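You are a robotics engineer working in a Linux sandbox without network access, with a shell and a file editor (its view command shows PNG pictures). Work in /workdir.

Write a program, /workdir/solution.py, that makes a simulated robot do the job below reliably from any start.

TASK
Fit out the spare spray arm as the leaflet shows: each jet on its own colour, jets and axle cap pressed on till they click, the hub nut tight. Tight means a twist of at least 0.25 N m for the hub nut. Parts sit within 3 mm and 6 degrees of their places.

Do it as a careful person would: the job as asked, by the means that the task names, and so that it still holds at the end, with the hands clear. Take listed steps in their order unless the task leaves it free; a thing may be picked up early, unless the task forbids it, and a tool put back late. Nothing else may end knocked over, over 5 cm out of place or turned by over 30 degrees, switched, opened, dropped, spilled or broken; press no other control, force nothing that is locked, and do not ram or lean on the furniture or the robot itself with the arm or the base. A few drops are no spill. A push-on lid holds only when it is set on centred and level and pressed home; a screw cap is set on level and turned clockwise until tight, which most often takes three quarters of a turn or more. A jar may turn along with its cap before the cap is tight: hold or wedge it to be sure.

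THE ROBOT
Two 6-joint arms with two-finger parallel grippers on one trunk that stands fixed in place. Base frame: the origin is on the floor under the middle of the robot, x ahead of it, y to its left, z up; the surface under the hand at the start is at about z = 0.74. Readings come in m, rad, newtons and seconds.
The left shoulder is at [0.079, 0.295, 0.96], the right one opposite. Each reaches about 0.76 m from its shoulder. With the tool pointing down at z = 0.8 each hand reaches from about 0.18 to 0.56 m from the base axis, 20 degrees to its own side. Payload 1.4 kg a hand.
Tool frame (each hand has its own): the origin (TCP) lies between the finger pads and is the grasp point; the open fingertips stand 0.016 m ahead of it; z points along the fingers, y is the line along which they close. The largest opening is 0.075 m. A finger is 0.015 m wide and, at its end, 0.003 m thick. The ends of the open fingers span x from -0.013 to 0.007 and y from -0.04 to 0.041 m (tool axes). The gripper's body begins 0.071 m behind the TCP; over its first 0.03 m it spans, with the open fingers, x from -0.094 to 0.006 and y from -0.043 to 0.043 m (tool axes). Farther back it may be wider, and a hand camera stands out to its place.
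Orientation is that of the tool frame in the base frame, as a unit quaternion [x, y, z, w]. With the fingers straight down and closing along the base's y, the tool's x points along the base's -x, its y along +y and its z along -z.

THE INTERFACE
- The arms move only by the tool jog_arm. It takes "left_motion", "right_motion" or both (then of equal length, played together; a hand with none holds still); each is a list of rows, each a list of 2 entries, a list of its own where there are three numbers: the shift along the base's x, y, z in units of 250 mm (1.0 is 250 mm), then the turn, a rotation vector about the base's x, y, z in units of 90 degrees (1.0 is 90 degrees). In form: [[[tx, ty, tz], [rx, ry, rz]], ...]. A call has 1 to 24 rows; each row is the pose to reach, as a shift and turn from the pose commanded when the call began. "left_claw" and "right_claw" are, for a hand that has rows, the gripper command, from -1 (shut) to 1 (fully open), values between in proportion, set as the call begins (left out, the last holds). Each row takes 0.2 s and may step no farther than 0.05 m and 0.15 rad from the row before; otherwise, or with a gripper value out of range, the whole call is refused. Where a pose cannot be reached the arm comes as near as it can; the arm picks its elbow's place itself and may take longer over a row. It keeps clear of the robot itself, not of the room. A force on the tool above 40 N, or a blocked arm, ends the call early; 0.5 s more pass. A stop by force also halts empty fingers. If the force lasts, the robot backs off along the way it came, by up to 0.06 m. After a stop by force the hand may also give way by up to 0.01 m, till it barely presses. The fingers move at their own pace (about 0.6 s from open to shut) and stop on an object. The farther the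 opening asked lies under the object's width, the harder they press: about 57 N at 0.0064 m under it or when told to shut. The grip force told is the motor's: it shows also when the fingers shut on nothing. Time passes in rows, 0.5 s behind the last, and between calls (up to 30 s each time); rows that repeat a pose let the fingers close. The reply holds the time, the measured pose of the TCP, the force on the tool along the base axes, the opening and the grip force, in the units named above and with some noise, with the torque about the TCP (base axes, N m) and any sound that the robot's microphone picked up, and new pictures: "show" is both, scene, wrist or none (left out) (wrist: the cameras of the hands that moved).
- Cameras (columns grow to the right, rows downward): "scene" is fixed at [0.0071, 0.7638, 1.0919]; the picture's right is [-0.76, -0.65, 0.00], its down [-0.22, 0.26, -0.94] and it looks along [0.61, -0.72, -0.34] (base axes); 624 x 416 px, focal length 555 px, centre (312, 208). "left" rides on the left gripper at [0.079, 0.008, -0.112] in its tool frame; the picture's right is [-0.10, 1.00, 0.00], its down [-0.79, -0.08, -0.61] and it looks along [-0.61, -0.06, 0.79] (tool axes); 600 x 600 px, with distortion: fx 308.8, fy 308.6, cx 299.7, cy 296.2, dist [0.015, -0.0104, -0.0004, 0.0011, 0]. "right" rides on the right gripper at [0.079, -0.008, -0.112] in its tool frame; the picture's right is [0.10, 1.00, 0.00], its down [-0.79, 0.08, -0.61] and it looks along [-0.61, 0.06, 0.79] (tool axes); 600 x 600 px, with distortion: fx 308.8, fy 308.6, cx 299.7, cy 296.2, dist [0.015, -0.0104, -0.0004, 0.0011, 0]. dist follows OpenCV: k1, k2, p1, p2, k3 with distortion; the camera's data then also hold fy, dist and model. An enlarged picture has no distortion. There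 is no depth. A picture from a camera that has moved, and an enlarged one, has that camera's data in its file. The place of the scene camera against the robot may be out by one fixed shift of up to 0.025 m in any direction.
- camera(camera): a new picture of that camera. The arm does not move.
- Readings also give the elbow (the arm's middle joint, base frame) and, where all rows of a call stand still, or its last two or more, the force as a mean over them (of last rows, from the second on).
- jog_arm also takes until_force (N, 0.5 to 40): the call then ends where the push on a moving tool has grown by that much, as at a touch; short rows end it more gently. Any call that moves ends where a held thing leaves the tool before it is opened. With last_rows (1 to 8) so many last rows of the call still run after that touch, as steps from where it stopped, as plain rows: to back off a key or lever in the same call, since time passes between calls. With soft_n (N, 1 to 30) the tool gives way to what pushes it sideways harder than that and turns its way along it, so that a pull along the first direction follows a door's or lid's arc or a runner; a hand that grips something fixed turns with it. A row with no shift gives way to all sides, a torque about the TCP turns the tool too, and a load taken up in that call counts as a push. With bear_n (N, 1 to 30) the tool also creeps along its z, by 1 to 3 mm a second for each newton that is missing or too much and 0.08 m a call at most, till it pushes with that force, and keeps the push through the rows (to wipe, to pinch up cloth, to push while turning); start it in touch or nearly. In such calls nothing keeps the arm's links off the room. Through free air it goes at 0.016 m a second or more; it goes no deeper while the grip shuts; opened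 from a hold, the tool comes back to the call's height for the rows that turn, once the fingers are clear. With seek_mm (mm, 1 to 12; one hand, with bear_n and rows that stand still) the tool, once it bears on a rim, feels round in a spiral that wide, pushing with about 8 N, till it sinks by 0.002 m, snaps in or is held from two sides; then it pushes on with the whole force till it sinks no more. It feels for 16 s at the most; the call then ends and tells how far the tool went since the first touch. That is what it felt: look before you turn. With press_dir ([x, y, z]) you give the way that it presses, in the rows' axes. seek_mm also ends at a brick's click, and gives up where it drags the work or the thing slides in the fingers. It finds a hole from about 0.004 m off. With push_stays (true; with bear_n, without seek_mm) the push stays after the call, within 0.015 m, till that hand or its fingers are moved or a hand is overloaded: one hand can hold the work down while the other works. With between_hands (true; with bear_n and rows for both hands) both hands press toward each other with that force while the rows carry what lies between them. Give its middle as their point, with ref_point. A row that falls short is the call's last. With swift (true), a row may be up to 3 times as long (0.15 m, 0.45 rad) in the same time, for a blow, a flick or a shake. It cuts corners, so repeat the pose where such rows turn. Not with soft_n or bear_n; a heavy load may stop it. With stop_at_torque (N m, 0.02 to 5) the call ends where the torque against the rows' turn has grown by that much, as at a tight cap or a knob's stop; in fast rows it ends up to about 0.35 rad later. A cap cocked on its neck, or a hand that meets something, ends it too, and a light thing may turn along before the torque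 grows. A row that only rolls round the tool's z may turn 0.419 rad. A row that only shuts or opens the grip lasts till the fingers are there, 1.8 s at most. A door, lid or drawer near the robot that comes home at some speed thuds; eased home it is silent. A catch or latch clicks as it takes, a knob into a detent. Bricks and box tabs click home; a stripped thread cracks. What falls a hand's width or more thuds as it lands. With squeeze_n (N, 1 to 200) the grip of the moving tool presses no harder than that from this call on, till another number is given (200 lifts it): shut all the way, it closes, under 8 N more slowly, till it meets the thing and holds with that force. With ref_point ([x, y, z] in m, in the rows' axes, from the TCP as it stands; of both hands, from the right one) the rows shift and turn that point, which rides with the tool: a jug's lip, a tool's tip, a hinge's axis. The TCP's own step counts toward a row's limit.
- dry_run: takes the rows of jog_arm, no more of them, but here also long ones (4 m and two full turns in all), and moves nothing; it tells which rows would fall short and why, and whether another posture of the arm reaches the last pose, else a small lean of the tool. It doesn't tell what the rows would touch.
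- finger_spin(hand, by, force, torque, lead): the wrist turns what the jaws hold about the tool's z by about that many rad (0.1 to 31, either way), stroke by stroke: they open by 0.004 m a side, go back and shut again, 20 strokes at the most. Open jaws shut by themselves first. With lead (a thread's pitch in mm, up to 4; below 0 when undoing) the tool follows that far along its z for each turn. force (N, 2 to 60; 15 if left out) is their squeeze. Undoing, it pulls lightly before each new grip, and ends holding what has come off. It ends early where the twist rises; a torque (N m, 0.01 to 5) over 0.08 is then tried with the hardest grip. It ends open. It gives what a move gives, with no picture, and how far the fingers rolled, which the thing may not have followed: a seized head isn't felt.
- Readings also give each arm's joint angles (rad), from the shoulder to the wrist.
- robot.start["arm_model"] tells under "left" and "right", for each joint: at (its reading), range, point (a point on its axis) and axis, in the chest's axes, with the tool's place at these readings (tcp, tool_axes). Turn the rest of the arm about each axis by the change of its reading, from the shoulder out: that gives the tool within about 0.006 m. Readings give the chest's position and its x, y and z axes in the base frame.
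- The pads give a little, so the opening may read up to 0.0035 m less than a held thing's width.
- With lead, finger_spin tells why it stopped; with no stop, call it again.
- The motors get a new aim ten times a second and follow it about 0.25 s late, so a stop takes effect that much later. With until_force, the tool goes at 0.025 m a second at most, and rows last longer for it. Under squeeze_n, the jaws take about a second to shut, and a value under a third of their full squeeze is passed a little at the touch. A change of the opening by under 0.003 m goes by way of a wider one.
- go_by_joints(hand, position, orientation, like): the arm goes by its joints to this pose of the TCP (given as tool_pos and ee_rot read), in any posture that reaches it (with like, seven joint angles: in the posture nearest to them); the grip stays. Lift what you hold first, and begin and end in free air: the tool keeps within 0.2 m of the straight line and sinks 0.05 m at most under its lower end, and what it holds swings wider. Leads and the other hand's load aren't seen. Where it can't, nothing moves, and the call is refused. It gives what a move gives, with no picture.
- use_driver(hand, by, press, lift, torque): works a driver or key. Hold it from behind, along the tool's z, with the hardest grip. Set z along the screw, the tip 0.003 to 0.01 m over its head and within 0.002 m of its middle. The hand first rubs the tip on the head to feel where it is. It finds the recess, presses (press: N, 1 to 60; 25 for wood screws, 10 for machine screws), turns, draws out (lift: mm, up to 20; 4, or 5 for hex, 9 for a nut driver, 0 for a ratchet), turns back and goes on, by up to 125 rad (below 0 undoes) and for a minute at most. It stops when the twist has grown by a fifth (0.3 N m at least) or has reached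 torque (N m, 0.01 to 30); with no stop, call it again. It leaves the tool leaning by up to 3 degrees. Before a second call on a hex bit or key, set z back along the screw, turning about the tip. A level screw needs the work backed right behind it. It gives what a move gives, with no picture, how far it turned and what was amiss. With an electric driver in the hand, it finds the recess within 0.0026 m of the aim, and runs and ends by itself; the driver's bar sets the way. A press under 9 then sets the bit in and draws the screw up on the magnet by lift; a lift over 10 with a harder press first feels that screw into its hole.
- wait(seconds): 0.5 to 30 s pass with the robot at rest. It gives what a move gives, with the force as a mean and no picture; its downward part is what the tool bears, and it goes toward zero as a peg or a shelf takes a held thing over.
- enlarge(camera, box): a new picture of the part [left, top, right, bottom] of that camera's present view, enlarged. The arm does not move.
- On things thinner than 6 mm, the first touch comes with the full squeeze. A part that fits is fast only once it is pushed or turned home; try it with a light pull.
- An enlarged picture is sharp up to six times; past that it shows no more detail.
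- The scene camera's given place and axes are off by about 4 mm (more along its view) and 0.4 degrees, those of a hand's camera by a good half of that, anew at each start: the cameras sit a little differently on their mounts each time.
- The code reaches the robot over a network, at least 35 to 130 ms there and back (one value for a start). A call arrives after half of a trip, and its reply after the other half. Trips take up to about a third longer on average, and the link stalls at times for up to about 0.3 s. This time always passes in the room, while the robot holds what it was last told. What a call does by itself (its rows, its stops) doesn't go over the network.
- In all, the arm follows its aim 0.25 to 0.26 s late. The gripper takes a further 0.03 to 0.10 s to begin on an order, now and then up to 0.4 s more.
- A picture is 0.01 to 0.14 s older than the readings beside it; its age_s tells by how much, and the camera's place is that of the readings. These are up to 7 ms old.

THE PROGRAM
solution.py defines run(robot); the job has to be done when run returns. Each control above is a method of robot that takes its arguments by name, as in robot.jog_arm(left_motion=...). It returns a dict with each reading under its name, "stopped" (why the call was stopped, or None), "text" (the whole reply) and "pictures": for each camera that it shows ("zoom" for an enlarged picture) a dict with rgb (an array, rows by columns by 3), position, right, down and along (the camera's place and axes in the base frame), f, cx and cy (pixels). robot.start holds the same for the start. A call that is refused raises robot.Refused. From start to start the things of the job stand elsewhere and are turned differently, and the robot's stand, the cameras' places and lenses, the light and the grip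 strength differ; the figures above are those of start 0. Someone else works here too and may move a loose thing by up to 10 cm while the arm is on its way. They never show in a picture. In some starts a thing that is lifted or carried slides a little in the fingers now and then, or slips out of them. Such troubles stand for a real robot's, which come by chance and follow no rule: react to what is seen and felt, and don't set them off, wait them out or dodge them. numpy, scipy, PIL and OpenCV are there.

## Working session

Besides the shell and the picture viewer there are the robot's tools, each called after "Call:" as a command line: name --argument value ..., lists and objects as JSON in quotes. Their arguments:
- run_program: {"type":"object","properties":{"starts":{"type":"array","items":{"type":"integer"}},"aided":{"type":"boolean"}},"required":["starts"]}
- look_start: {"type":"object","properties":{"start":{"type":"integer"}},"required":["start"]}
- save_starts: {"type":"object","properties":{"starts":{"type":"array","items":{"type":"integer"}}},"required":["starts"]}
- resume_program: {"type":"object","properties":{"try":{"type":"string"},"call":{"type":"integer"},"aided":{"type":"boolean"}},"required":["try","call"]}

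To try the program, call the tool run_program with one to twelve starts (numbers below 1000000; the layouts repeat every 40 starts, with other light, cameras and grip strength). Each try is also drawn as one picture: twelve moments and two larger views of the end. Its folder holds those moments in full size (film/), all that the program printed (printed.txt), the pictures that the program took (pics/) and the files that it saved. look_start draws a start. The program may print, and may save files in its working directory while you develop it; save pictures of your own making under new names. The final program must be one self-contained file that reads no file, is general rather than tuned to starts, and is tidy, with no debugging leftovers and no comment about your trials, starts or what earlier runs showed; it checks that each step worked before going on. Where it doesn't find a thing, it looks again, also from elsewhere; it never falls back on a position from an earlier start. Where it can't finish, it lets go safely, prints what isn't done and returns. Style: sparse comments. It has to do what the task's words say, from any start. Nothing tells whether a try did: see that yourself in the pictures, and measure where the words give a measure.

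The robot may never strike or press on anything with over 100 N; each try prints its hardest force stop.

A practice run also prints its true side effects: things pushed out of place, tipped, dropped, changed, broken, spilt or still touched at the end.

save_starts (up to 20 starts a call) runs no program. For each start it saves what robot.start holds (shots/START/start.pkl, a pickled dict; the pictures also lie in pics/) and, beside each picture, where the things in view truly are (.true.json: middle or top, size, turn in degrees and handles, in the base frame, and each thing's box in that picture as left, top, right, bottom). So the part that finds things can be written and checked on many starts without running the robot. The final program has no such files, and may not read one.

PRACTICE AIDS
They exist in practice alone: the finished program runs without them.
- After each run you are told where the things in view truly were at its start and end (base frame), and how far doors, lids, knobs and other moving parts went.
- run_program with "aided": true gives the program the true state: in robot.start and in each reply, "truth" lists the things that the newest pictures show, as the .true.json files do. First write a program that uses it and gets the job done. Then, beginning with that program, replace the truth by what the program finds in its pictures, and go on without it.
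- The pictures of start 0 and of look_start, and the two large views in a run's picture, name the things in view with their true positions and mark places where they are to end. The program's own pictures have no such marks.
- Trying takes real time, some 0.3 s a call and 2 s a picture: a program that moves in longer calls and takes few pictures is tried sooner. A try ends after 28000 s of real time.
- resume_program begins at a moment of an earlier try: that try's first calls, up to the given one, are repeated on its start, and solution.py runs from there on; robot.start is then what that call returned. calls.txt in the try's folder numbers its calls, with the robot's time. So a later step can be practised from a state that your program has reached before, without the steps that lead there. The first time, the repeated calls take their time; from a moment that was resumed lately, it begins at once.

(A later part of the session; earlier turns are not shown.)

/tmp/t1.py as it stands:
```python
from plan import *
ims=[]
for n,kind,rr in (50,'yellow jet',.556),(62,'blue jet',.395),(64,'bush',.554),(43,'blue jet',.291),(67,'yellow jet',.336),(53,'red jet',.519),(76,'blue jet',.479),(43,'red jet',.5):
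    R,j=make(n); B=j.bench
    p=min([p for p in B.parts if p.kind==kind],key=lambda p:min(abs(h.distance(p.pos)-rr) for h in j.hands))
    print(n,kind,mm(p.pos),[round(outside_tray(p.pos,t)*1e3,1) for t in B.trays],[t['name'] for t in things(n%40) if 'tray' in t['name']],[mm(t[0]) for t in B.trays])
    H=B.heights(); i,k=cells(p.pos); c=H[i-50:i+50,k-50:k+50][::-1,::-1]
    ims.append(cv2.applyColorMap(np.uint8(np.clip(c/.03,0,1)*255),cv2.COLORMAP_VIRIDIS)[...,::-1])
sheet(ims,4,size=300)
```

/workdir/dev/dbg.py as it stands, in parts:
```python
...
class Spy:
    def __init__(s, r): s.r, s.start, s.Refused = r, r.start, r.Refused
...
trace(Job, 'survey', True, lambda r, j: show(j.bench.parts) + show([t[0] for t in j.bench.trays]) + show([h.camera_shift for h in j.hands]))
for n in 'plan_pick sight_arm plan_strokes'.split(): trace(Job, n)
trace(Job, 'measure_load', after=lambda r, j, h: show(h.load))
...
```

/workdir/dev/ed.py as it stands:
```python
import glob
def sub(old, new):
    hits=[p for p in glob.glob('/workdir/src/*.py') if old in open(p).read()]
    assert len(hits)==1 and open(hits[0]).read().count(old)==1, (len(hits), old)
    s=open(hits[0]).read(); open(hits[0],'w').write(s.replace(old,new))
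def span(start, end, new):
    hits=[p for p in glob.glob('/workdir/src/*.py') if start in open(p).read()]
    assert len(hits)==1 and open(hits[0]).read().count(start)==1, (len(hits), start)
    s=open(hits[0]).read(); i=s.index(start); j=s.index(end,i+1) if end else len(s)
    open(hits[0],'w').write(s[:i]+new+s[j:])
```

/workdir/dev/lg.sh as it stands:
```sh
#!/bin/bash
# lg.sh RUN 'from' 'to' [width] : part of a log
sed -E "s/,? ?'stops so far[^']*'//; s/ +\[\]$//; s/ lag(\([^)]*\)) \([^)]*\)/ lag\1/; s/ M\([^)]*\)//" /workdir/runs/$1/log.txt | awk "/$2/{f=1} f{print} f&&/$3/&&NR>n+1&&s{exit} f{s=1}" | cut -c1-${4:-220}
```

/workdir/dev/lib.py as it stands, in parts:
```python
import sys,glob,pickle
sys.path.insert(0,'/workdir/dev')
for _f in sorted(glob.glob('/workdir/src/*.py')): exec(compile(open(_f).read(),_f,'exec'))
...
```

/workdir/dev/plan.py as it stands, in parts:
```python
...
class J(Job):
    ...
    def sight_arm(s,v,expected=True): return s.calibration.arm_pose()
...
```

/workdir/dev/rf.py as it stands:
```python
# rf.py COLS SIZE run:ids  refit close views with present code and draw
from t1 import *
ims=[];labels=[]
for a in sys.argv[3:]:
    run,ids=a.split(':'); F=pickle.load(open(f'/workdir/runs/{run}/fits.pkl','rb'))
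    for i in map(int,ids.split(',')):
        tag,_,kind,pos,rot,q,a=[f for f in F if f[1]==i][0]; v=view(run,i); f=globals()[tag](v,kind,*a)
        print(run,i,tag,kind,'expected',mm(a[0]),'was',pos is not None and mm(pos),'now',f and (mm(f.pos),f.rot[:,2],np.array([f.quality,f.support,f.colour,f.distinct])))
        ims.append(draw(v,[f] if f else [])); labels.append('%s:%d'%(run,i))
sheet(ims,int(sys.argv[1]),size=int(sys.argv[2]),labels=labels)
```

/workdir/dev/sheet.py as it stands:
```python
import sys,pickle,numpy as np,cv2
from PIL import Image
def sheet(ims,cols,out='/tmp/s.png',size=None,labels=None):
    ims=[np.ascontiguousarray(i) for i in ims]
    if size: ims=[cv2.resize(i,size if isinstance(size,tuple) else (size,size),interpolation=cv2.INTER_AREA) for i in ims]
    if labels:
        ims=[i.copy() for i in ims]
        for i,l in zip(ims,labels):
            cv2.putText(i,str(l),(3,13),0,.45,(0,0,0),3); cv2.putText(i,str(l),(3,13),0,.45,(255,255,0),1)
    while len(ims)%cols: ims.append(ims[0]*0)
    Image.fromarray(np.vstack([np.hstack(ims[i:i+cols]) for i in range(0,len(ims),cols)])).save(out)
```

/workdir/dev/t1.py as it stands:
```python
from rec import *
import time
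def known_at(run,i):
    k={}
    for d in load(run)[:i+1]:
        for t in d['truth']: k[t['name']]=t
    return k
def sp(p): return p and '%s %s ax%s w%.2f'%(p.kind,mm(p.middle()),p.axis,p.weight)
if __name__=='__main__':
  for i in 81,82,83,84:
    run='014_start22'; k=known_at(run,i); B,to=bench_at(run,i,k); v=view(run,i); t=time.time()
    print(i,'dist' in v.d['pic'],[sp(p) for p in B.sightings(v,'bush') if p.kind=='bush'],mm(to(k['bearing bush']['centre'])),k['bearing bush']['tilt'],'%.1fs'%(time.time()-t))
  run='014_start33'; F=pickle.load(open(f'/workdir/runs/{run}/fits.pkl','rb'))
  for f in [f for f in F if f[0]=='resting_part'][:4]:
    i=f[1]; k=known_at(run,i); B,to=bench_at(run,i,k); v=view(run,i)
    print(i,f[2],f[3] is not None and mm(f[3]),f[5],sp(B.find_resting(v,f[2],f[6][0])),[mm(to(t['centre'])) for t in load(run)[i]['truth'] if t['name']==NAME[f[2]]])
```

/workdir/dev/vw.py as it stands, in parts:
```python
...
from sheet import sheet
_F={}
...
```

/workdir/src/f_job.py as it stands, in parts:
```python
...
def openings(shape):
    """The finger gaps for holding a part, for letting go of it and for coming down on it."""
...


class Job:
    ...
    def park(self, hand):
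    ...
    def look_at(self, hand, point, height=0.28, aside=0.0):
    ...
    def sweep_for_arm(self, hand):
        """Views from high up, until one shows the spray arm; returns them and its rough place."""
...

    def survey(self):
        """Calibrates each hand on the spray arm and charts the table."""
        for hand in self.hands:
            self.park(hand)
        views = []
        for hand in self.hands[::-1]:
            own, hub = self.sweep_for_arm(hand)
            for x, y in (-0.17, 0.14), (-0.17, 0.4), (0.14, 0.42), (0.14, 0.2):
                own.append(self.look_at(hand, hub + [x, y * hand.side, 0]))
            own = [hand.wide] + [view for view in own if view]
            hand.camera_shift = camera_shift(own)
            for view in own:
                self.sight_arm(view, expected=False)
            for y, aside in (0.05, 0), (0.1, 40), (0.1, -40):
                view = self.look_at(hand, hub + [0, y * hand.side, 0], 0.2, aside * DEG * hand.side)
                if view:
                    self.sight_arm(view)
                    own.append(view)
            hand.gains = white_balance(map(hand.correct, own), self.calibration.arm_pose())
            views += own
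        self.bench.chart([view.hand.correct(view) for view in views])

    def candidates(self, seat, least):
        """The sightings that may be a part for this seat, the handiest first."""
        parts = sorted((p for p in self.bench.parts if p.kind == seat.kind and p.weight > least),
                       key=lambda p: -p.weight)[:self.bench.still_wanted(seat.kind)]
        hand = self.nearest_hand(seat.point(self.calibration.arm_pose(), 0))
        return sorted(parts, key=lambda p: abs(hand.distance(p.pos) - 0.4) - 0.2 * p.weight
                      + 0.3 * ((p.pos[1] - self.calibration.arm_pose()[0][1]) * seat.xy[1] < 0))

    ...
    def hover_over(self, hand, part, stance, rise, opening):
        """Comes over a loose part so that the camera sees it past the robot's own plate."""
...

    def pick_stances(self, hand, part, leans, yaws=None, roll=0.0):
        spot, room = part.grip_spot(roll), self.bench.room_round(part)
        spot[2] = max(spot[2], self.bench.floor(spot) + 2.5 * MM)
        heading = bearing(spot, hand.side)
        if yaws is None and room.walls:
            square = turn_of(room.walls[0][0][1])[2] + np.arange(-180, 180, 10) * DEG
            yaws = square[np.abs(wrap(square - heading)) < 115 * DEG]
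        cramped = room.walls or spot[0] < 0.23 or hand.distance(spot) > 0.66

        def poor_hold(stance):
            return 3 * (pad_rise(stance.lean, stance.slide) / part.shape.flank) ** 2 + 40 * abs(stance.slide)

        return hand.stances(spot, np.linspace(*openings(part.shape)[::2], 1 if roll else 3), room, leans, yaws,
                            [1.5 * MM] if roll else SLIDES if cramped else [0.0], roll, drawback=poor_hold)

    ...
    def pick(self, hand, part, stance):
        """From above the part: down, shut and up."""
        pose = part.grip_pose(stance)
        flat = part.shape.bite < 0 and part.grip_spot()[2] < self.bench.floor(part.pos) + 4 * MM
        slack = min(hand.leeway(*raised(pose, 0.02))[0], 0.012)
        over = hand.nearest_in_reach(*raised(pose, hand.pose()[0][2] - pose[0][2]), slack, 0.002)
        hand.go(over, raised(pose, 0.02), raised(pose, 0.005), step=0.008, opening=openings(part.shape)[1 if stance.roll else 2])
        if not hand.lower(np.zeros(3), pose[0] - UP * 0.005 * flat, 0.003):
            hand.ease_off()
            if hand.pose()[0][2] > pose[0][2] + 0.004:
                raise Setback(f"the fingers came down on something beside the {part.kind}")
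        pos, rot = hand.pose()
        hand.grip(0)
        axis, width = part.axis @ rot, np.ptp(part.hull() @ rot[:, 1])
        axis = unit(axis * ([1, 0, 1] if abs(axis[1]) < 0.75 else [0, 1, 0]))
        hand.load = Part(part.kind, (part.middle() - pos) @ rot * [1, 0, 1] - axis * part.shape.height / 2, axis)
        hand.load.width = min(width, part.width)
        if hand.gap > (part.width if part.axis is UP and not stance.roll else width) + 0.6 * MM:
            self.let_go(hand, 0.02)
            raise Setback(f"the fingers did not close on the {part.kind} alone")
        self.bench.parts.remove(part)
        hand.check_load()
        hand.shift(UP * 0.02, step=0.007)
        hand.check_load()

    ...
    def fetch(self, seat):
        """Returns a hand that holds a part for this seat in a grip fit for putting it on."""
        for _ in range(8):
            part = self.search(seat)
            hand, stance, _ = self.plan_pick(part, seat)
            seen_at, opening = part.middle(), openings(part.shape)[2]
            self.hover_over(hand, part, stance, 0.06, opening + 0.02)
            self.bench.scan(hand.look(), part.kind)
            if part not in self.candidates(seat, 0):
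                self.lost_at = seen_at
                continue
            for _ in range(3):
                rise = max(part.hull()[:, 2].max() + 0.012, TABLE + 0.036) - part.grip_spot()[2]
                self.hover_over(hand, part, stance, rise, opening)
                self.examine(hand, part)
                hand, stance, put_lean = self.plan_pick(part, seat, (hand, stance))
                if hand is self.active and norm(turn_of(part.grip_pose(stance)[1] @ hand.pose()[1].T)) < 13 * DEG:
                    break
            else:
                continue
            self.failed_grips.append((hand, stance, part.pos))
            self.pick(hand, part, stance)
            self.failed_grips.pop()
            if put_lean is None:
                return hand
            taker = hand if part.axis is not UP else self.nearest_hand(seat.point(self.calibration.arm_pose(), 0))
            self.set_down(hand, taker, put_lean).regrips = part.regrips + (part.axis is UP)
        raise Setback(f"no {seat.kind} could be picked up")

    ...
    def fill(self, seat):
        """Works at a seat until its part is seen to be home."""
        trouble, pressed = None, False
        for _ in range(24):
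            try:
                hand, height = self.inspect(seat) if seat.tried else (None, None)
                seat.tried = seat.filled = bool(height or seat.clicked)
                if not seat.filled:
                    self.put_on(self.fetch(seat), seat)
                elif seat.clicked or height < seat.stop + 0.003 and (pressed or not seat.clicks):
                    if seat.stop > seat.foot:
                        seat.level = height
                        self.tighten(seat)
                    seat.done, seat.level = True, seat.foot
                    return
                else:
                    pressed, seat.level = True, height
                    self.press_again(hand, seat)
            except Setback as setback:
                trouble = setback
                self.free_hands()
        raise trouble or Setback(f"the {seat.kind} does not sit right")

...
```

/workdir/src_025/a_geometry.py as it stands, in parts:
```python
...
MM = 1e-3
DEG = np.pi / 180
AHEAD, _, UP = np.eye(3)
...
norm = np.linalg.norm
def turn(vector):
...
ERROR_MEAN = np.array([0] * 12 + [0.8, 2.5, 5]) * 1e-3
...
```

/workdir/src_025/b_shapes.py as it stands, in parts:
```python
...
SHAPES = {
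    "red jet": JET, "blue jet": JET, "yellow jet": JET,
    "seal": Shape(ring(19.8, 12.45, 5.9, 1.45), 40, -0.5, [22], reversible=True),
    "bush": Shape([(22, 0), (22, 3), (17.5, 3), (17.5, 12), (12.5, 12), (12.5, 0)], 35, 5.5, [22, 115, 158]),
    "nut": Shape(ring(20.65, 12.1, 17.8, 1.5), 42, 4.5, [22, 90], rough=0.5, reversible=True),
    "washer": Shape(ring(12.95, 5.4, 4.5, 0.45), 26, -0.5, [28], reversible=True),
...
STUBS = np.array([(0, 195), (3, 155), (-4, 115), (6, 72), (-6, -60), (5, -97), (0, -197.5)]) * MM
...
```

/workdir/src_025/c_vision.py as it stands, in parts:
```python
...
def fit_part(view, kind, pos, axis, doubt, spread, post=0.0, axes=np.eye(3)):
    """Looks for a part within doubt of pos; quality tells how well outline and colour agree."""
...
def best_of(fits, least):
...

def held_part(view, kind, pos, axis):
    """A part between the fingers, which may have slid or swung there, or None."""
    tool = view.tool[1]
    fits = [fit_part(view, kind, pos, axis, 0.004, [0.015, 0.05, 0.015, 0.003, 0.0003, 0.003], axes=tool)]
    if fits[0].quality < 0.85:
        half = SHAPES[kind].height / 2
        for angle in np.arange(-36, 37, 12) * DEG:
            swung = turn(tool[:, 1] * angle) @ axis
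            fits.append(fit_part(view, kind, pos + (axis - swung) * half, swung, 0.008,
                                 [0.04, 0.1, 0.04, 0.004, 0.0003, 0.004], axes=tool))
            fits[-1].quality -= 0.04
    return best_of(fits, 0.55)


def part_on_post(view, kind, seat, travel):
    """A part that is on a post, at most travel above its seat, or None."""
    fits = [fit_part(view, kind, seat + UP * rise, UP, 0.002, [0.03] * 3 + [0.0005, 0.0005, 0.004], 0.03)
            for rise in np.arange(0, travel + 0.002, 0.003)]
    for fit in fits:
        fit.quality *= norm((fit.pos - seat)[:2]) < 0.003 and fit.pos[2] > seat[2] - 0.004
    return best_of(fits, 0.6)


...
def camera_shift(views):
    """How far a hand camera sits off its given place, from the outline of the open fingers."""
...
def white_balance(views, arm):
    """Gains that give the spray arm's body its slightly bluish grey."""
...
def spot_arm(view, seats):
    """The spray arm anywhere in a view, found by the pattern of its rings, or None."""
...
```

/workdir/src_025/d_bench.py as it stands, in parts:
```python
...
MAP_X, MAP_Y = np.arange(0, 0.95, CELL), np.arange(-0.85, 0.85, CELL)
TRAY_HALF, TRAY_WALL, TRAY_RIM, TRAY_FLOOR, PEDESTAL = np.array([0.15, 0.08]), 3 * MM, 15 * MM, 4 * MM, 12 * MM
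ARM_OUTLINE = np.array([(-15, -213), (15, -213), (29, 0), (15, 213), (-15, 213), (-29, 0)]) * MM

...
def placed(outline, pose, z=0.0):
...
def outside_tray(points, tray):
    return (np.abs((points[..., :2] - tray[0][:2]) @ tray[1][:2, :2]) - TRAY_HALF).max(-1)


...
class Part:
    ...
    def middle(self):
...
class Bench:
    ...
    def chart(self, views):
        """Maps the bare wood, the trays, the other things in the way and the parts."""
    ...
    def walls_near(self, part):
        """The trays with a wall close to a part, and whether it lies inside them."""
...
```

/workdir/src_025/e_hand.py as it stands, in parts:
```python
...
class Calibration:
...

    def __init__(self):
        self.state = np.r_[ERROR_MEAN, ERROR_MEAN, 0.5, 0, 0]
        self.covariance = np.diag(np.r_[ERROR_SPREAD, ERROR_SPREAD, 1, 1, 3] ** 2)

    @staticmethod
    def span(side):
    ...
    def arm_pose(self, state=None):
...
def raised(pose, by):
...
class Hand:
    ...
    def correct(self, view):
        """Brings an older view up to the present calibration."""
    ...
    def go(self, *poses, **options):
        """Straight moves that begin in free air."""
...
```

```bash
cd /workdir; grep -n "SETBACK" runs/025_start39/log.txt | cut -c1-200; dev/lg.sh 025_start39 '>fill seat.blue jet 155' 'SETBACK' 200 | tail -30
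```

```text
90:SETBACK in pick L blue jet(415.6,272.5,744.8) w1.00 (y-3 l25 s0.0 r0) : the fingers came down on something beside the blue jet t132
104:SETBACK in pick L blue jet(416.9,280.8,744.7) w1.00 (y-24 l30 s2.5 r0) : the fingers came down on something beside the blue jet t145
115:SETBACK in pick L blue jet(421.5,281.6,744.3) w1.00 (y-25 l-5 s5.0 r0) : the fingers came down on something beside the blue jet t156
>fill seat[blue jet 155] t114 c66
 plan_pick blue jet(415.2,273.1,744.1) w0.98 seat[blue jet 155] = [L (y-32 l25 s5.0 r0) None] 
	 l 121.4 n23 (415.0,272.2,824.1) (-31.9,24.6) lag(-1.4,-0.1,-0.0) F(5.0,-0.4,-1.4) gap(49.0)   
	 l 123.4 n4 (415.8,271.2,794.9) (-32.1,24.5) lag(-0.9,0.1,1.9) F(0.1,0.3,2.6) gap(29.0)   
 resting_part v26 blue jet (415.5,271.9,752.1) [0.744] = fit(415.3,271.6,744.4)(-0.00,0.00,1.00) s0.97 n89 q0.98 
 plan_pick blue jet(415.3,271.6,744.4) w1.00 seat[blue jet 155] [L (y-32 l25 s5.0 r0)] = [L (y-3 l25 s0.0 r0) None] 
	 l 127.0 n7 (410.8,271.8,792.9) (-3.2,24.6) lag(-0.9,-0.0,-0.2) F(2.4,1.4,-2.2) gap(29.0)   
 resting_part v27 blue jet (415.3,271.6,752.4) [0.744] = fit(415.6,272.5,744.8)(-0.00,-0.00,1.00) s0.99 n88 q0.99 
 plan_pick blue jet(415.6,272.5,744.8) w1.00 seat[blue jet 155] [L (y-3 l25 s0.0 r0)] = [L (y-3 l25 s0.0 r0) None] 
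 >pick L blue jet(415.6,272.5,744.8) w1.00 (y-3 l25 s0.0 r0) t127 c72
	 l 130.3 n5 (411.4,272.5,772.1) (-2.8,24.7) lag(-0.5,-0.1,2.2) F(-2.7,-0.3,8.4) gap(28.7)   
	 l 131.1 n1 (411.4,272.9,771.0) (-2.7,24.6) lag(-1.0,0.2,4.1) F(-6.5,-0.1,16.9) gap(28.7)   
	 l 131.9 n1 (411.7,273.1,771.9) (-2.8,24.8) lag(0.4,0.2,1.6) F(0.8,-0.5,8.4) gap(28.7)   
SETBACK in pick L blue jet(415.6,272.5,744.8) w1.00 (y-3 l25 s0.0 r0) : the fingers came down on something beside the blue jet t132
```

```bash
cd /workdir; export OMP_NUM_THREADS=1 OPENBLAS_NUM_THREADS=1; sed -n 90,135p runs/025_start39/log.txt | sed -E "s/ lag(\([^)]*\)) \([^)]*\)/ lag\1/; s/ M\([^)]*\)//" | cut -c1-170; grep -m1 "^survey" runs/025_start39/log.txt | tail -c 200; python3 dev/vw.py 3 400 025_start39:25,26,27,29,31,33
```

```text
SETBACK in pick L blue jet(415.6,272.5,744.8) w1.00 (y-3 l25 s0.0 r0) : the fingers came down on something beside the blue jet t132
 >free_hands  t132 c75
 plan_pick blue jet(415.6,272.5,744.8) w1.00 seat[blue jet 155] = [L (y-3 l25 s0.0 r0) None] 
	 l 134.8 n5 (412.0,272.1,824.7) (-2.9,24.9) lag(0.0,-0.6,-0.3) F(0.1,0.0,-3.0) gap(48.6)   
	 l 136.8 n4 (413.8,281.7,793.5) (-2.4,24.8) lag(0.2,0.3,0.4) F(-0.6,-0.6,3.1) gap(28.7)   
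 resting_part v29 blue jet (417.2,281.2,752.8) [0.744] = fit(416.6,281.9,744.4)(-0.00,-0.00,1.00) s0.95 n84 q0.97 
 plan_pick blue jet(416.6,281.9,744.4) w1.00 seat[blue jet 155] [L (y-3 l25 s0.0 r0)] = [L (y-34 l30 s5.0 r0) None] 
	 l 140.5 n8 (417.8,281.3,793.6) (-33.6,30.0) lag(0.6,-0.2,0.6) F(-2.4,0.6,0.4) gap(28.7)   
 resting_part v30 blue jet (416.6,281.9,752.4) [0.744] = fit(416.9,280.8,744.7)(-0.00,0.00,1.00) s0.95 n86 q0.96 
 plan_pick blue jet(416.9,280.8,744.7) w1.00 seat[blue jet 155] [L (y-34 l30 s5.0 r0)] = [L (y-24 l30 s2.5 r0) None] 
 >pick L blue jet(416.9,280.8,744.7) w1.00 (y-24 l30 s2.5 r0) t140 c81
	 l 143.7 n6 (417.8,281.4,772.0) (-24.3,30.5) lag(2.6,-0.1,2.3) F(-1.3,1.1,8.7) gap(28.7)   
	 l 144.5 n1 (419.0,281.3,771.1) (-24.3,31.0) lag(5.3,-0.2,4.3) F(-3.9,-0.2,13.3) gap(28.7)   
	 l 145.3 n1 (421.5,281.1,772.0) (-24.2,30.7) lag(2.5,-0.2,1.6) F(-6.6,-0.4,6.9) gap(28.7)   
SETBACK in pick L blue jet(416.9,280.8,744.7) w1.00 (y-24 l30 s2.5 r0) : the fingers came down on something beside the blue jet t145
 >free_hands  t145 c84
 plan_pick blue jet(416.9,280.8,744.7) w1.00 seat[blue jet 155] = [L (y-24 l-5 s5.0 r0) -0.087] 
	 l 148.9 n8 (420.8,278.4,824.6) (-24.1,-4.9) lag(-0.6,-0.4,0.4) F(-6.5,1.2,0.4) gap(48.6)   
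	 l 151.1 n4 (426.0,278.5,793.7) (-24.1,-4.7) lag(0.4,-0.4,1.2) F(-0.1,0.0,1.5) gap(28.7)   
 resting_part v32 blue jet (421.0,280.9,752.7) [0.744] = fit(421.5,281.6,744.3)(-0.00,-0.00,1.00) s0.95 n125 q0.97 
 plan_pick blue jet(421.5,281.6,744.3) w1.00 seat[blue jet 155] [L (y-24 l-5 s5.0 r0)] = [L (y-25 l-5 s5.0 r0) -0.087] 
 >pick L blue jet(421.5,281.6,744.3) w1.00 (y-25 l-5 s5.0 r0) t151 c88
	 l 154.2 n5 (425.7,279.4,770.6) (-24.2,-5.0) lag(-0.3,-0.1,1.7) F(0.4,-0.6,2.4) gap(28.7)   
	 l 155.1 n1 (425.9,279.5,769.8) (-24.2,-5.1) lag(-0.3,-0.1,4.0) F(-4.5,0.3,7.4) gap(28.7)   
	 l 155.9 n1 (425.7,279.2,770.6) (-24.2,-5.1) lag(-0.2,-0.3,1.5) F(6.3,-0.9,1.9) gap(28.7)   
SETBACK in pick L blue jet(421.5,281.6,744.3) w1.00 (y-25 l-5 s5.0 r0) : the fingers came down on something beside the blue jet t156
 >free_hands  t156 c91
 plan_pick blue jet(421.5,281.6,744.3) w1.00 seat[blue jet 155] = [L (y-35 l20 s5.0 r0) None] 
	 l 159.0 n7 (422.7,280.0,823.1) (-34.3,19.6) lag(-0.6,-0.4,-1.3) F(5.2,0.7,-1.2) gap(48.6)   
	 l 161.0 n4 (427.2,286.7,793.6) (-34.3,19.9) lag(0.3,0.9,0.5) F(-0.5,-1.6,0.0) gap(28.7)   
 resting_part v34 blue jet (425.2,286.9,752.3) [0.744] = fit(425.1,287.4,744.3)(-0.00,0.00,1.00) s0.97 n94 q0.98 
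 plan_pick blue jet(425.1,287.4,744.3) w1.00 seat[blue jet 155] [L (y-35 l20 s5.0 r0)] = [L (y4 l40 s0.0 r0) None] 
	 l 164.7 n9 (418.3,286.8,791.2) (3.8,39.5) lag(-1.1,-0.2,-1.1) F(3.3,0.3,0.2) gap(28.7)   
 resting_part v35 blue jet (425.1,287.4,752.3) [0.744] = fit(425.7,286.5,745.0)(-0.00,-0.00,1.00) s1.00 n80 q1.00 
 plan_pick blue jet(425.7,286.5,745.0) w1.00 seat[blue jet 155] [L (y4 l40 s0.0 r0)] = [L (y4 l40 s0.0 r0) None] 
 >pick L blue jet(425.7,286.5,745.0) w1.00 (y4 l40 s0.0 r0) t165 c97
	 l 167.5 n4 (419.6,286.1,770.3) (4.1,40.1) lag(-0.3,0.0,1.0) F(-1.0,0.5,2.5) gap(28.7)   
	 l 168.3 n1 (420.2,285.8,766.6) (4.1,40.1) lag(0.0,-0.3,0.3) F(-1.7,0.4,2.3) gap(28.7)   
	 l 169.1 n1 (420.7,286.3,764.8) (4.1,40.2) lag(0.7,0.1,0.8) F(-1.4,-0.3,4.4) gap(28.7)   
	 l 170.1 n1 (420.9,286.2,764.9) (3.9,40.2) lag(0.9,-0.0,0.9) F(-2.1,0.4,2.4) gap(14.3)   
	 l 171.3 n3 (419.5,285.8,783.4) (4.1,40.1) lag(-0.1,-0.5,-0.4) F(1.4,0.4,-3.0) gap(14.3)   
	 l 174.8 n14 (559.9,30.1,799.4) (-18.5,40.3) lag(-1.3,-0.4,1.3) F(-0.2,0.2,4.0) gap(14.3)   
  held_part v36 blue jet (564.7,28.6,779.6) (-3.6,-3.9,1000.0) = fit(564.7,28.7,779.6)(-0.01,0.00,1.00) s1.00 n90 q1.00 
 measure_load L = None blue jet(8.9,0.1,18.4)(-0.64,0.00,-0.77) w1.00
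 sight_arm v37 = [(564.1,-125.3,739.7) R(0.0,-0.0,0.3)] 
	 l 175.9 n1 (559.9,31.3,796.6) (-18.4,40.1) lag(-2.1,0.1,0.4) F(-5.8,2.6,1.3) gap(14.3)   
 w0.13 nut(261.1,-75.9,740.0) w0.12 cap(548.3,-586.5,740.7) w0.15 cap(198.7,348.4,740.0) w0.14 cap(486.1,-649.4,739.7) w0.14][(548.6,205.6,740.0) (539.7,-464.7,740.0)][(-1.2,-2.0,3.1) (-4.0,0.9,2.0)]
```

View /tmp/s.png

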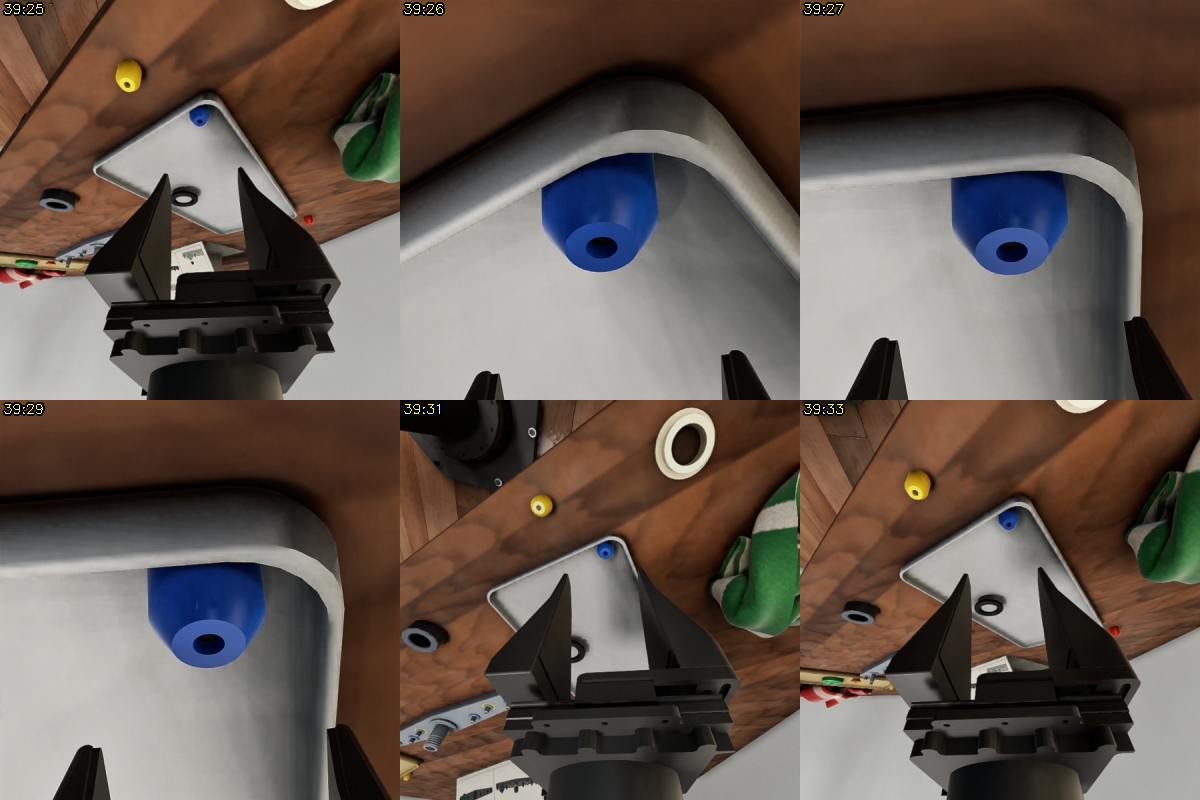

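```bash
cd /workdir/dev; cat > /tmp/e1.py <<'EOF'
import sys; sys.path.insert(0,'/workdir/dev')
from ed import *
span('def held_part(view, kind, pos, axis):','def part_on_post',
'''def held_part(view, kind, pos, axis):
    """A part between the fingers, which may have slid or swung there, or None. In their shade colour counts for little."""
    def attempt(angle, doubt, spread):
        swung = turn(view.tool[1][:, 1] * angle) @ axis
        fit = fit_part(view, kind, pos + (axis - swung) * SHAPES[kind].height / 2, swung, doubt, spread, axes=view.tool[1])
        fit.quality = fit.support * (0.7 + 0.3 * fit.colour) - 0.06 * abs(angle)
        return fit

    fits = [attempt(0, 0.004, [0.015, 0.05, 0.015, 0.003, 0.0003, 0.003])]
    if fits[0].quality < 0.85:
        fits += [attempt(angle, 0.008, [0.04, 0.1, 0.04, 0.004, 0.0003, 0.004]) for angle in np.arange(-36, 37, 12) * DEG]
    return best_of(fits, 0.55)


''')
sub('''    return (np.abs((points[..., :2] - tray[0][:2]) @ tray[1][:2, :2]) - TRAY_HALF).max(-1)
''','''    beyond = np.abs((points[..., :2] - tray[0][:2]) @ tray[1][:2, :2]) - TRAY_HALF + TRAY_ROUNDING
    return norm(beyond.clip(0), axis=-1) + beyond.max(-1).clip(max=0) - TRAY_ROUNDING
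''')
sub('''TRAY_HALF, TRAY_WALL, TRAY_RIM, TRAY_FLOOR, PEDESTAL = np.array([0.15, 0.08]), 3 * MM, 15 * MM, 4 * MM, 12 * MM
''','''TRAY_HALF, TRAY_ROUNDING, TRAY_WALL = np.array([0.15, 0.08]), 10 * MM, 3 * MM
TRAY_RIM, TRAY_FLOOR, PEDESTAL = 15 * MM, 4 * MM, 12 * MM
''')
sub('''    def __init__(self):
        self.state = np.r_[ERROR_MEAN''','''    def __init__(self):
        self.reset()

    def reset(self):
        self.state = np.r_[ERROR_MEAN''')
span('    def survey(self):','    def candidates(',
'''    def calibrate(self, hand):
        """Calibrates a hand on the spray arm; returns the first view that showed it, and all views."""
        hand.camera_shift, hand.gains = np.zeros(3), np.ones(3)
        views, hub = self.sweep_for_arm(hand)
        first = views[-1]
        views += filter(None, [self.look_at(hand, hub + [x, y * hand.side, 0])
                               for x, y in ((-0.17, 0.14), (-0.17, 0.4), (0.14, 0.42), (0.14, 0.2))])
        hand.camera_shift = camera_shift(views)
        for view in views:
            self.sight_arm(view, expected=False)
        for y, aside in (0.05, 0), (0.1, 40), (0.1, -40):
            view = self.look_at(hand, hub + [0, y * hand.side, 0], 0.2, aside * DEG * hand.side)
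            if view:
                self.sight_arm(view)
                views.append(view)
        hand.gains = white_balance(map(hand.correct, views), self.calibration.arm_pose())
        return first, [hand.wide] + views

    def arm_still_as_in(self, view):
        views = view.hand.correct(view), self.sweep_for_arm(view.hand)[0][-1]
        stubs = [placed(STUBS, (fit.pos, fit.rot)) for fit in (spot_arm(each, self.bench.seats) for each in views) if fit]
        return len(stubs) == 2 and norm((stubs[0] - stubs[1])[:, :2], axis=1).max() < 0.008

    def survey(self):
        """Calibrates the hands, anew if the spray arm was moved meanwhile, and charts the table."""
        for hand in self.hands:
            self.park(hand)
        for _ in range(3):
            self.calibration.reset()
            (first, right_views), (_, left_views) = map(self.calibrate, self.hands[::-1])
            if self.arm_still_as_in(first):
                break
        self.bench.chart([view.hand.correct(view) for view in right_views + left_views])

''')
sub('''    def pick_stances(self, hand, part, leans, yaws=None, roll=0.0):
''','''    def pick_opening(self, part):
        """Beside a tray's wall the fingers come down with less to spare."""
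        return openings(part.shape)[2] - 0.006 * (part.axis is UP and len(self.bench.walls_near(part)) > 0)

    def pick_stances(self, hand, part, leans, yaws=None, roll=0.0):
''')
sub('''np.linspace(*openings(part.shape)[::2], 1 if roll else 3)''','''np.linspace(part.width, self.pick_opening(part), 1 if roll else 3)''')
sub('''        hand.go(over, raised(pose, 0.02), raised(pose, 0.005), step=0.008, opening=openings(part.shape)[1 if stance.roll else 2])
''','''        opening = openings(part.shape)[1] if stance.roll else self.pick_opening(part)
        hand.go(over, raised(pose, 0.02), raised(pose, 0.005), step=0.008, opening=opening)
''')
sub('''            seen_at, opening = part.middle(), openings(part.shape)[2]
            self.hover_over(hand, part, stance, 0.06, opening + 0.02)
''','''            seen_at = part.middle()
            self.hover_over(hand, part, stance, 0.06, openings(part.shape)[2] + 0.02)
''')
sub('''                self.hover_over(hand, part, stance, rise, opening)
''','''                self.hover_over(hand, part, stance, rise, self.pick_opening(part))
''')
sub('''        for _ in range(24):
            try:
''','''        for attempt in range(1, 28):
            try:
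                if attempt % 7 == 0:
                    self.survey()
''')
EOF
python3 /tmp/e1.py; sed -i "s/> 1700/> 1400/; s/'plan_pick sight_arm plan_strokes'/'plan_pick sight_arm plan_strokes arm_still_as_in'/" dbg.py; cat plan.py | head -70
```

```text
# kinematic dry run of the whole job with the truth for eyes: python3 plan.py starts [-v]
from lib import *
import multiprocessing, time, traceback
K={v:k for k,v in NAME.items()}
def st(s): return '(y%d l%d s%.1f r%d)'%(s.yaw/DEG,s.lean/DEG,s.slide*1e3,s.roll/DEG)
class Fake:
    class Refused(Exception): pass
    def __init__(s,n):
        s.start=pickle.load(open(f'/workdir/shots/{n%40}/start.pkl','rb')); s.now=dict(s.start); s.t=0; s.calls=0; s.log=[]; s.where=''
    def jog_arm(s,**k):
        for h in s.job.hands:
            if h.name+'_motion' not in k: continue
            s.now['text']=''; last=h.command; s.calls+=1; s.t+=.6
            if h.name+'_claw' in k: s.now[h.name+'_finger_gap']=(k[h.name+'_claw']+1)*.0375 or s.width-.0015
            room=s.room; pts=h.outline([s.now[h.name+'_finger_gap']]); worst=0
            for t,r in k[h.name+'_motion']:
                p,R=h.command[0]+np.array(t)*.25,turn(np.array(r)*np.pi/2)@h.command[1]; s.t+=.2
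                if norm(p-last[0])>.05 or norm(turn_of(R@last[1].T))>.15: s.log.append('REFUSED '+s.where)
                L=leeway(p,R,h.side)
                if (L<[-.0015,-.03,-.003]).any(): s.log.append('LIMIT %s %s slack%.1f stop%.2f gap%.1f'%(h.name[0],s.where,L[0]*1e3,L[1],L[2]*1e3))
                last=p,R; P,Q=true_pose(p,R,h.side,s.job.calibration.errors(h.side)); c=pts@Q.T+P
                if room is not None:
                    d=TABLE+room[cells(c)]-c[:,2]
                    if d.max()>worst: worst=d.max(); at=mm(pts[d.argmax()]),mm(c[d.argmax()])
            if worst>.001: s.log.append('HIT %s %s %.1f %s'%(h.name[0],s.where,worst*1e3,at))
            s.now[h.name+'_tool_pos']=p; s.now[h.name+'_ee_rot']=Rotation.from_matrix(R).as_quat(); s.now[h.name+'_contact_force']=[0,0,0]
        return dict(s.now,stopped=None)
def lower(self,point,goal,step,force=7,until=None):
    pos,rot=self.pose(); low=(np.vstack([self.outline([.02])]+([self.load.hull()] if self.load else []))@rot.T+pos)[:,2].min()
    miss=goal-self.at(point); miss[2]=max(miss[2],TABLE+.0002-low); self.go((pos+miss,rot)); return True
Hand.lower=lower; Hand.look=lambda s:s.wide; Bench.scan=lambda *a:None
class J(Job):
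    def examine(s,h,p): pass
    def measure_load(s,h): pass
    def sight_arm(s,v,expected=True): return s.calibration.arm_pose()
    def height_on(s,h,seat,arm): return seat.foot
    def stroke(s,hand,centre,home,angle,twist):
        Job.stroke(s,hand,centre,home,angle,twist); return 1
    def push_home(s,hand,seat,base):
        s.R.room=None; hand.lower(hand.load.pos,base+UP*seat.stop,0); s.let_go(hand,seat.top-seat.stop+.025); seat.filled=True; seat.clicked=seat.clicks; return True
    def inspect(s,seat):
        p=seat.point(s.calibration.arm_pose(),0); h=s.nearest_hand(p); room=s.bench.room()
        n=[h.vantage(p,.21,room,a*DEG) is not None for a in (0,30,-30)]
        if not n[0]: s.R.log.append('NOVANTAGE %s %s'%(seat.kind,n))
        return s.active,seat.stop
    def pick(s,hand,part,stance):
        s.R.width=min(part.width,np.ptp(part.hull()@part.grip_pose(stance)[1][:,1])); s.R.where='pick '+part.kind; s.R.room=s.bench.heights(part)
        pose=part.grip_pose(stance); room=s.bench.room_round(part)
        c=room.cost(hand.outline(np.linspace(*openings(part.shape)[::2],1 if stance.roll else 3))@pose[1].T+pose[0]); L=hand.leeway(*pose)
        if c>1 or hand.strain(pose)>.6 or stance.roll or part.axis is not UP or V: s.R.log.append('pick %s %s r%.3f %s room%.1f slack%.1f gap%.0f rise%.1f'%(part.kind,hand.name[0],hand.distance(part.pos),st(stance),c,L[0]*1e3,L[2]*1e3,pad_rise(stance.lean,stance.slide)*1e3))
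        Job.pick(s,hand,part,stance); s.R.where='carry '+part.kind
    def set_down(s,hand,taker,lean=None):
        s.R.where='set_down'; p=Job.set_down(s,hand,taker,lean); s.R.log.append('setdown %s %s l%d ax%s'%(p.kind,mm(p.pos[:2]),(lean or 0)/DEG,p.axis)); s.R.where='after set_down'; return p
    def fetch(s,seat):
        s.R.where='fetch '+seat.kind; s.R.room=s.bench.heights(); return Job.fetch(s,seat)
    def take_hold(s,hand,part,stance):
        s.R.width=part.width; s.R.room=None; s.R.where='nut'; return Job.take_hold(s,hand,part,stance)
    def plan_strokes(s,*a):
        r=Job.plan_strokes(s,*a)
        if r[1]-r[2]<1.2 or r[0]>.4 or V: s.R.log.append('strokes l%d %d..%d'%tuple(np.array(r)/DEG))
        return r
    def free_hands(s):
        s.R.log.append('SETBACK %s %s'%(s.R.where,sys.exc_info()[1])); raise RuntimeError
def make(n):
    R=Fake(n); j=R.job=J(R); j.R=R; R.room=None; T=things(n%40); rng=np.random.default_rng(n); B=j.bench
    a=[t for t in T if t['name']=='spare spray arm'][0]; j.calibration.state[30:]=*a['centre'][:2],(a['yaw']+90)*DEG
    j.calibration.state[:30]+=np.r_[ERROR_SPREAD,ERROR_SPREAD]*rng.standard_normal(30).clip(-1.6,1.6)*.8
    hub,rot=j.calibration.arm_pose()
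    for sd in 1,-1:
        t=[t for t in T if 'tray' in t['name'] and (t['centre'][1]-hub[1])*sd>0]
```

```bash
cd /workdir/dev; export OMP_NUM_THREADS=1 OPENBLAS_NUM_THREADS=1; time python3 exam.py 023,024,025 held_part 2>&1 | tail -50 | cut -c1-150
```

```text
held red jet 72 none 0 low [0.89 0.9  0.92 0.92 0.93] moved [0.06 0.03]
held blue jet 107 none 0 low [0.87 0.92 0.93 0.93 0.93] moved [0.05 0.03]
held yellow jet 76 none 0 low [0.86 0.86 0.91 0.93 0.93] moved [5.18 3.81]
held seal 42 none 0 low [0.93 0.93 0.94 0.94 0.95] moved [1.78 0.01]
held bush 37 none 0 low [0.63 0.68 0.69 0.71 0.75] moved [2.97 0.03]
held nut 34 none 0 low [0.99 0.99 0.99 0.99 1.  ] moved [0.01 0.  ]
held washer 56 none 0 low [0.92 0.92 0.94 0.94 0.94] moved [0.11 0.1 ]
held disc 34 none 0 low [0.7  0.8  0.87 0.88 0.91] moved [0.01 0.01]
held cap 34 none 0 low [0.8  0.89 0.92 0.92 0.92] moved [0.02 0.01]
 023_start11 44 held yellow jet d1 tilt0 was 0.79 [1.   1.   1.   0.75 0.2 ]
 023_start11 48 held yellow jet d4 tilt5 was 0.88 [1.   1.   1.   1.   4.58]
 023_start19 73 held bush d5 tilt0 was 0.86 [0.77 0.77 1.   1.   0.13]
 024_start16 68 held bush d1 tilt1 was 0.83 [0.75 0.75 1.   1.   0.56]
 024_start36 72 held bush d1 tilt0 was 0.80 [0.71 0.71 1.   1.   0.11]
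 024_start4 118 held disc d4 tilt1 was 0.75 [0.7  0.7  1.   1.   0.52]
FALSE 025_start21 35 held yellow jet d58 tilt0 was 0.96 [0.96 0.96 1.   1.   0.07]
FALSE 025_start21 44 held blue jet d61 tilt0 was 1.00 [1.   1.   1.   1.   0.38]
FALSE 025_start21 60 held blue jet d55 tilt2 was 1.00 [1.   1.   1.   1.   1.17]
 025_start23 78 held bush d3 tilt0 was 0.77 [0.68 0.68 1.   1.   0.28]
 025_start27 80 held bush d2 tilt0 was 0.74 [0.63 0.63 1.   1.   0.28]
 025_start31 84 held bush d2 tilt0 was 0.85 [0.79 0.79 1.   1.   0.3 ]
 025_start32 80 held bush d1 tilt0 was 0.78 [0.69 0.69 1.   1.   0.02]
real	0m32.602s
user	1m2.119s
sys	0m0.810s
```

```bash
cd /workdir/dev; export OMP_NUM_THREADS=1 OPENBLAS_NUM_THREADS=1; python3 rf.py 3 380 023_start11:44,48 025_start27:80 025_start23:78 025_start28:81 024_start4:118 | cut -c1-220
```

```text
023_start11 44 held_part yellow jet expected [ 391.8 -196.7  779.6] was [ 387.5 -197.1  783.4] now (array([ 391.5, -196.4,  780.2]), array([-0.,  0.,  1.]), array([1.  , 1.  , 1.  , 0.75]))
023_start11 48 held_part yellow jet expected [ 390.9 -195.1  778.2] was [ 392.  -194.9  777.3] now (array([ 394.8, -194.4,  774.8]), array([-0.08, -0.  ,  1.  ]), array([1., 1., 1., 1.]))
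025_start27 80 held_part bush expected [437.8 -24.  805.9] was [438.9 -24.7 806.9] now (array([438.9, -24.7, 806.9]), array([-0.,  0.,  1.]), array([0.63, 0.63, 1.  , 1.  ]))
025_start23 78 held_part bush expected [469.7  13.7 806. ] was [469.6  14.  805.9] now (array([469.6,  14. , 805.9]), array([0., 0., 1.]), array([0.68, 0.68, 1.  , 1.  ]))
025_start28 81 held_part bush expected [ 508.5 -164.2  804.5] was [ 506.9 -164.3  801.5] now (array([ 507.1, -164.2,  804.4]), array([ 0.01, -0.  ,  1.  ]), array([0.82, 0.94, 0.59, 1.  ]))
024_start4 118 held_part disc expected [ 496.2 -237.4  796.7] was [ 500.6 -241.2  795.8] now (array([ 500.6, -241.2,  795.8]), array([ 0.  , -0.01,  1.  ]), array([0.7, 0.7, 1. , 1. ]))
```

View /tmp/s.png

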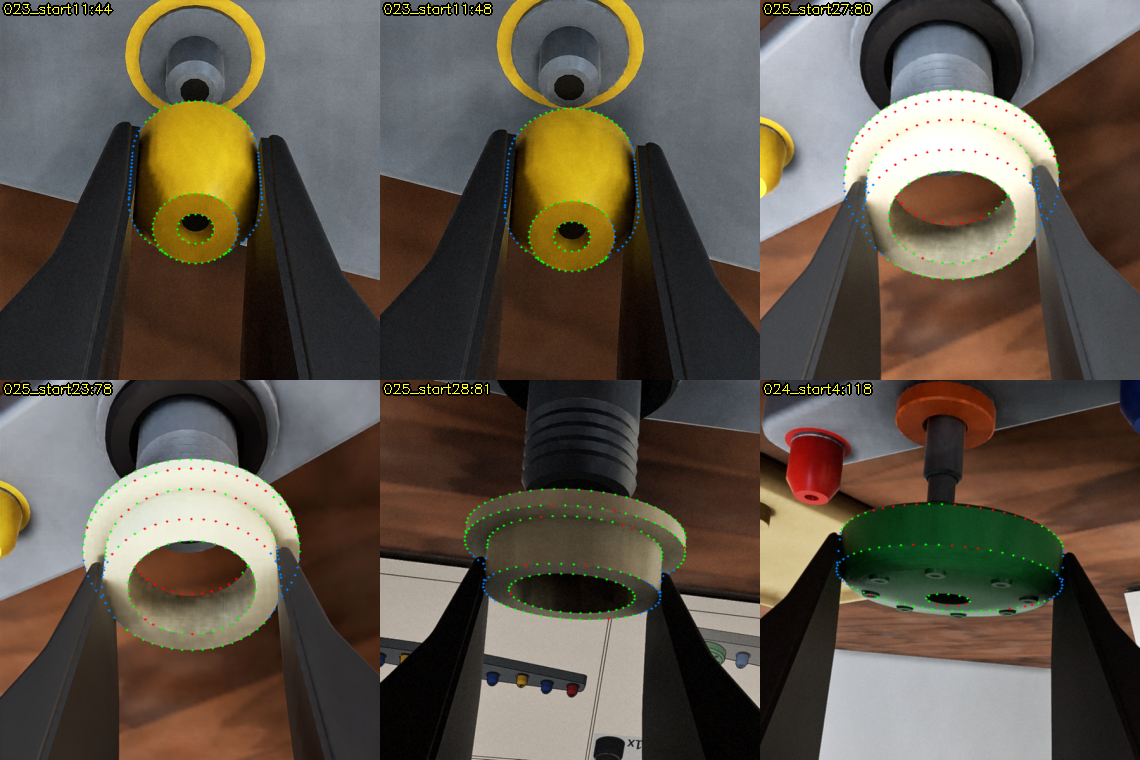

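```bash
cd /workdir/dev; export OMP_NUM_THREADS=1 OPENBLAS_NUM_THREADS=1; python3 - <<'EOF'
from ed import *
sub("return best_of(fits, 0.55)","return best_of(fits, 0.5)")
EOF
sed -i 's/np.linspace(\*openings(part.shape)\[::2\],1 if stance.roll else 3)/np.linspace(part.width,s.pick_opening(part),1 if stance.roll else 3)/' plan.py; time python3 plan.py 'range(40)' 2>&1 | cut -c1-130 | grep -v setdown | tail -90
```

```text
Still running in the background as job /tmp/bash_jobs.1000/e14bbb91b476 (pid 8987).
```

```bash
cat /tmp/bash_jobs.1000/e14bbb91b476/stdout | grep -vE "^(==|start)" | grep -E "room([2-9]|[1-9][0-9])|HIT|LIMIT|SETBACK|REFUSED|Error" | head -40; tail -30 /tmp/bash_jobs.1000/e14bbb91b476/stdout
```

```text
   HIT l pick red jet 2.6 (array([  6.4, -14.9,  10.5]), array([368.1, 387. , 752.4]))
   pick red jet l r0.524 (y80 l29 s0.0 r0) room13.7 slack11.5 gap345 rise2.2
   pick blue jet l r0.395 (y-90 l29 s5.0 r0) room3.0 slack137.7 gap222 rise8.8
   HIT l pick blue jet 5.5 (array([  6.4, -14.5,  13. ]), array([436.5, 245.3, 749.5]))
   pick red jet l r0.599 (y0 l35 s-7.5 r0) room4.8 slack38.6 gap306 rise7.4
   HIT l pick red jet 4.0 (array([ -0.6, -14. ,  15.9]), array([633.3, 122. , 751. ]))
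   pick seal r r0.457 (y28 l5 s0.0 r0) room4.0 slack51.1 gap147 rise0.7
   pick bush l r0.554 (y50 l29 s-7.5 r0) room5.7 slack28.7 gap345 rise6.5
   HIT l pick bush 3.7 (array([  2.9, -28. ,  15.9]), array([631.4, 275.2, 751.3]))
   pick blue jet r r0.479 (y-40 l25 s-7.5 r0) room24.3 slack118.7 gap214 rise5.7
   HIT r pick blue jet 3.0 (array([ 6.4, 14. , 15.9]), array([ 495.2, -485.7,  752. ]))
   HIT r pick yellow jet 5.1 (array([ 6.4, 14.5, 13. ]), array([ 373. , -391.3,  749.9]))
   pick blue jet l r0.343 (y-13 l20 s2.5 r0) room4.0 slack234.1 gap95 rise2.7
   HIT l pick blue jet 3.0 (array([ 6.4, 14. , 15.9]), array([404.2, 285.9, 752. ]))
   pick seal r r0.412 (y24 l14 s0.0 r0) room4.0 slack133.5 gap115 rise1.7
23 t375 cpu33
24 t391 cpu33
   pick bush l r0.554 (y50 l29 s-7.5 r0) room5.7 slack28.7 gap345 rise6.5
   HIT l pick bush 3.7 (array([  2.9, -28. ,  15.9]), array([631.4, 275.2, 751.3]))
25 t432 cpu35
26 t344 cpu28
27 t357 cpu36
28 t397 cpu33
29 t355 cpu28
   pick red jet r r0.483 (y50 l5 s0.0 r0) room0.1 slack19.4 gap11 rise0.7
30 t399 cpu31
31 t363 cpu34
32 t362 cpu30
33 t350 cpu39
34 t339 cpu31
35 t332 cpu31
   pick red jet r r0.441 (y57 l-5 s0.0 r0) room0.0 slack19.6 gap11 rise0.7
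36 t381 cpu57
   pick blue jet r r0.479 (y-40 l25 s-7.5 r0) room24.3 slack118.7 gap214 rise5.7
   HIT r pick blue jet 3.0 (array([ 6.4, 14. , 15.9]), array([ 495.2, -485.7,  752. ]))
37 t367 cpu43
   pick disc r r0.190 (y29 l-5 s0.0 r0) room0.0 slack274.2 gap10 rise0.7
38 t327 cpu31
   pick yellow jet r r0.338 (y96 l5 s2.5 r0) room1.1 slack215.6 gap130 rise0.5
   HIT r pick yellow jet 5.1 (array([ 6.4, 14.5, 13. ]), array([ 373. , -391.3,  749.9]))
39 t463 cpu33
   pick blue jet l r0.343 (y-13 l20 s2.5 r0) room4.0 slack234.1 gap95 rise2.7
   HIT l pick blue jet 3.0 (array([ 6.4, 14. , 15.9]), array([404.2, 285.9, 752. ]))
   pick seal r r0.412 (y24 l14 s0.0 r0) room4.0 slack133.5 gap115 rise1.7
   strokes l29 69..-40
```

```bash
cd /workdir; cat src/*.py dev/dbg.py > solution.py; python3 -c "import solution"; rm -rf src_026; cp -r src src_026; df -h . | tail -1
```

```text
/dev/vda        252G  6.6G   75G   9% /
```

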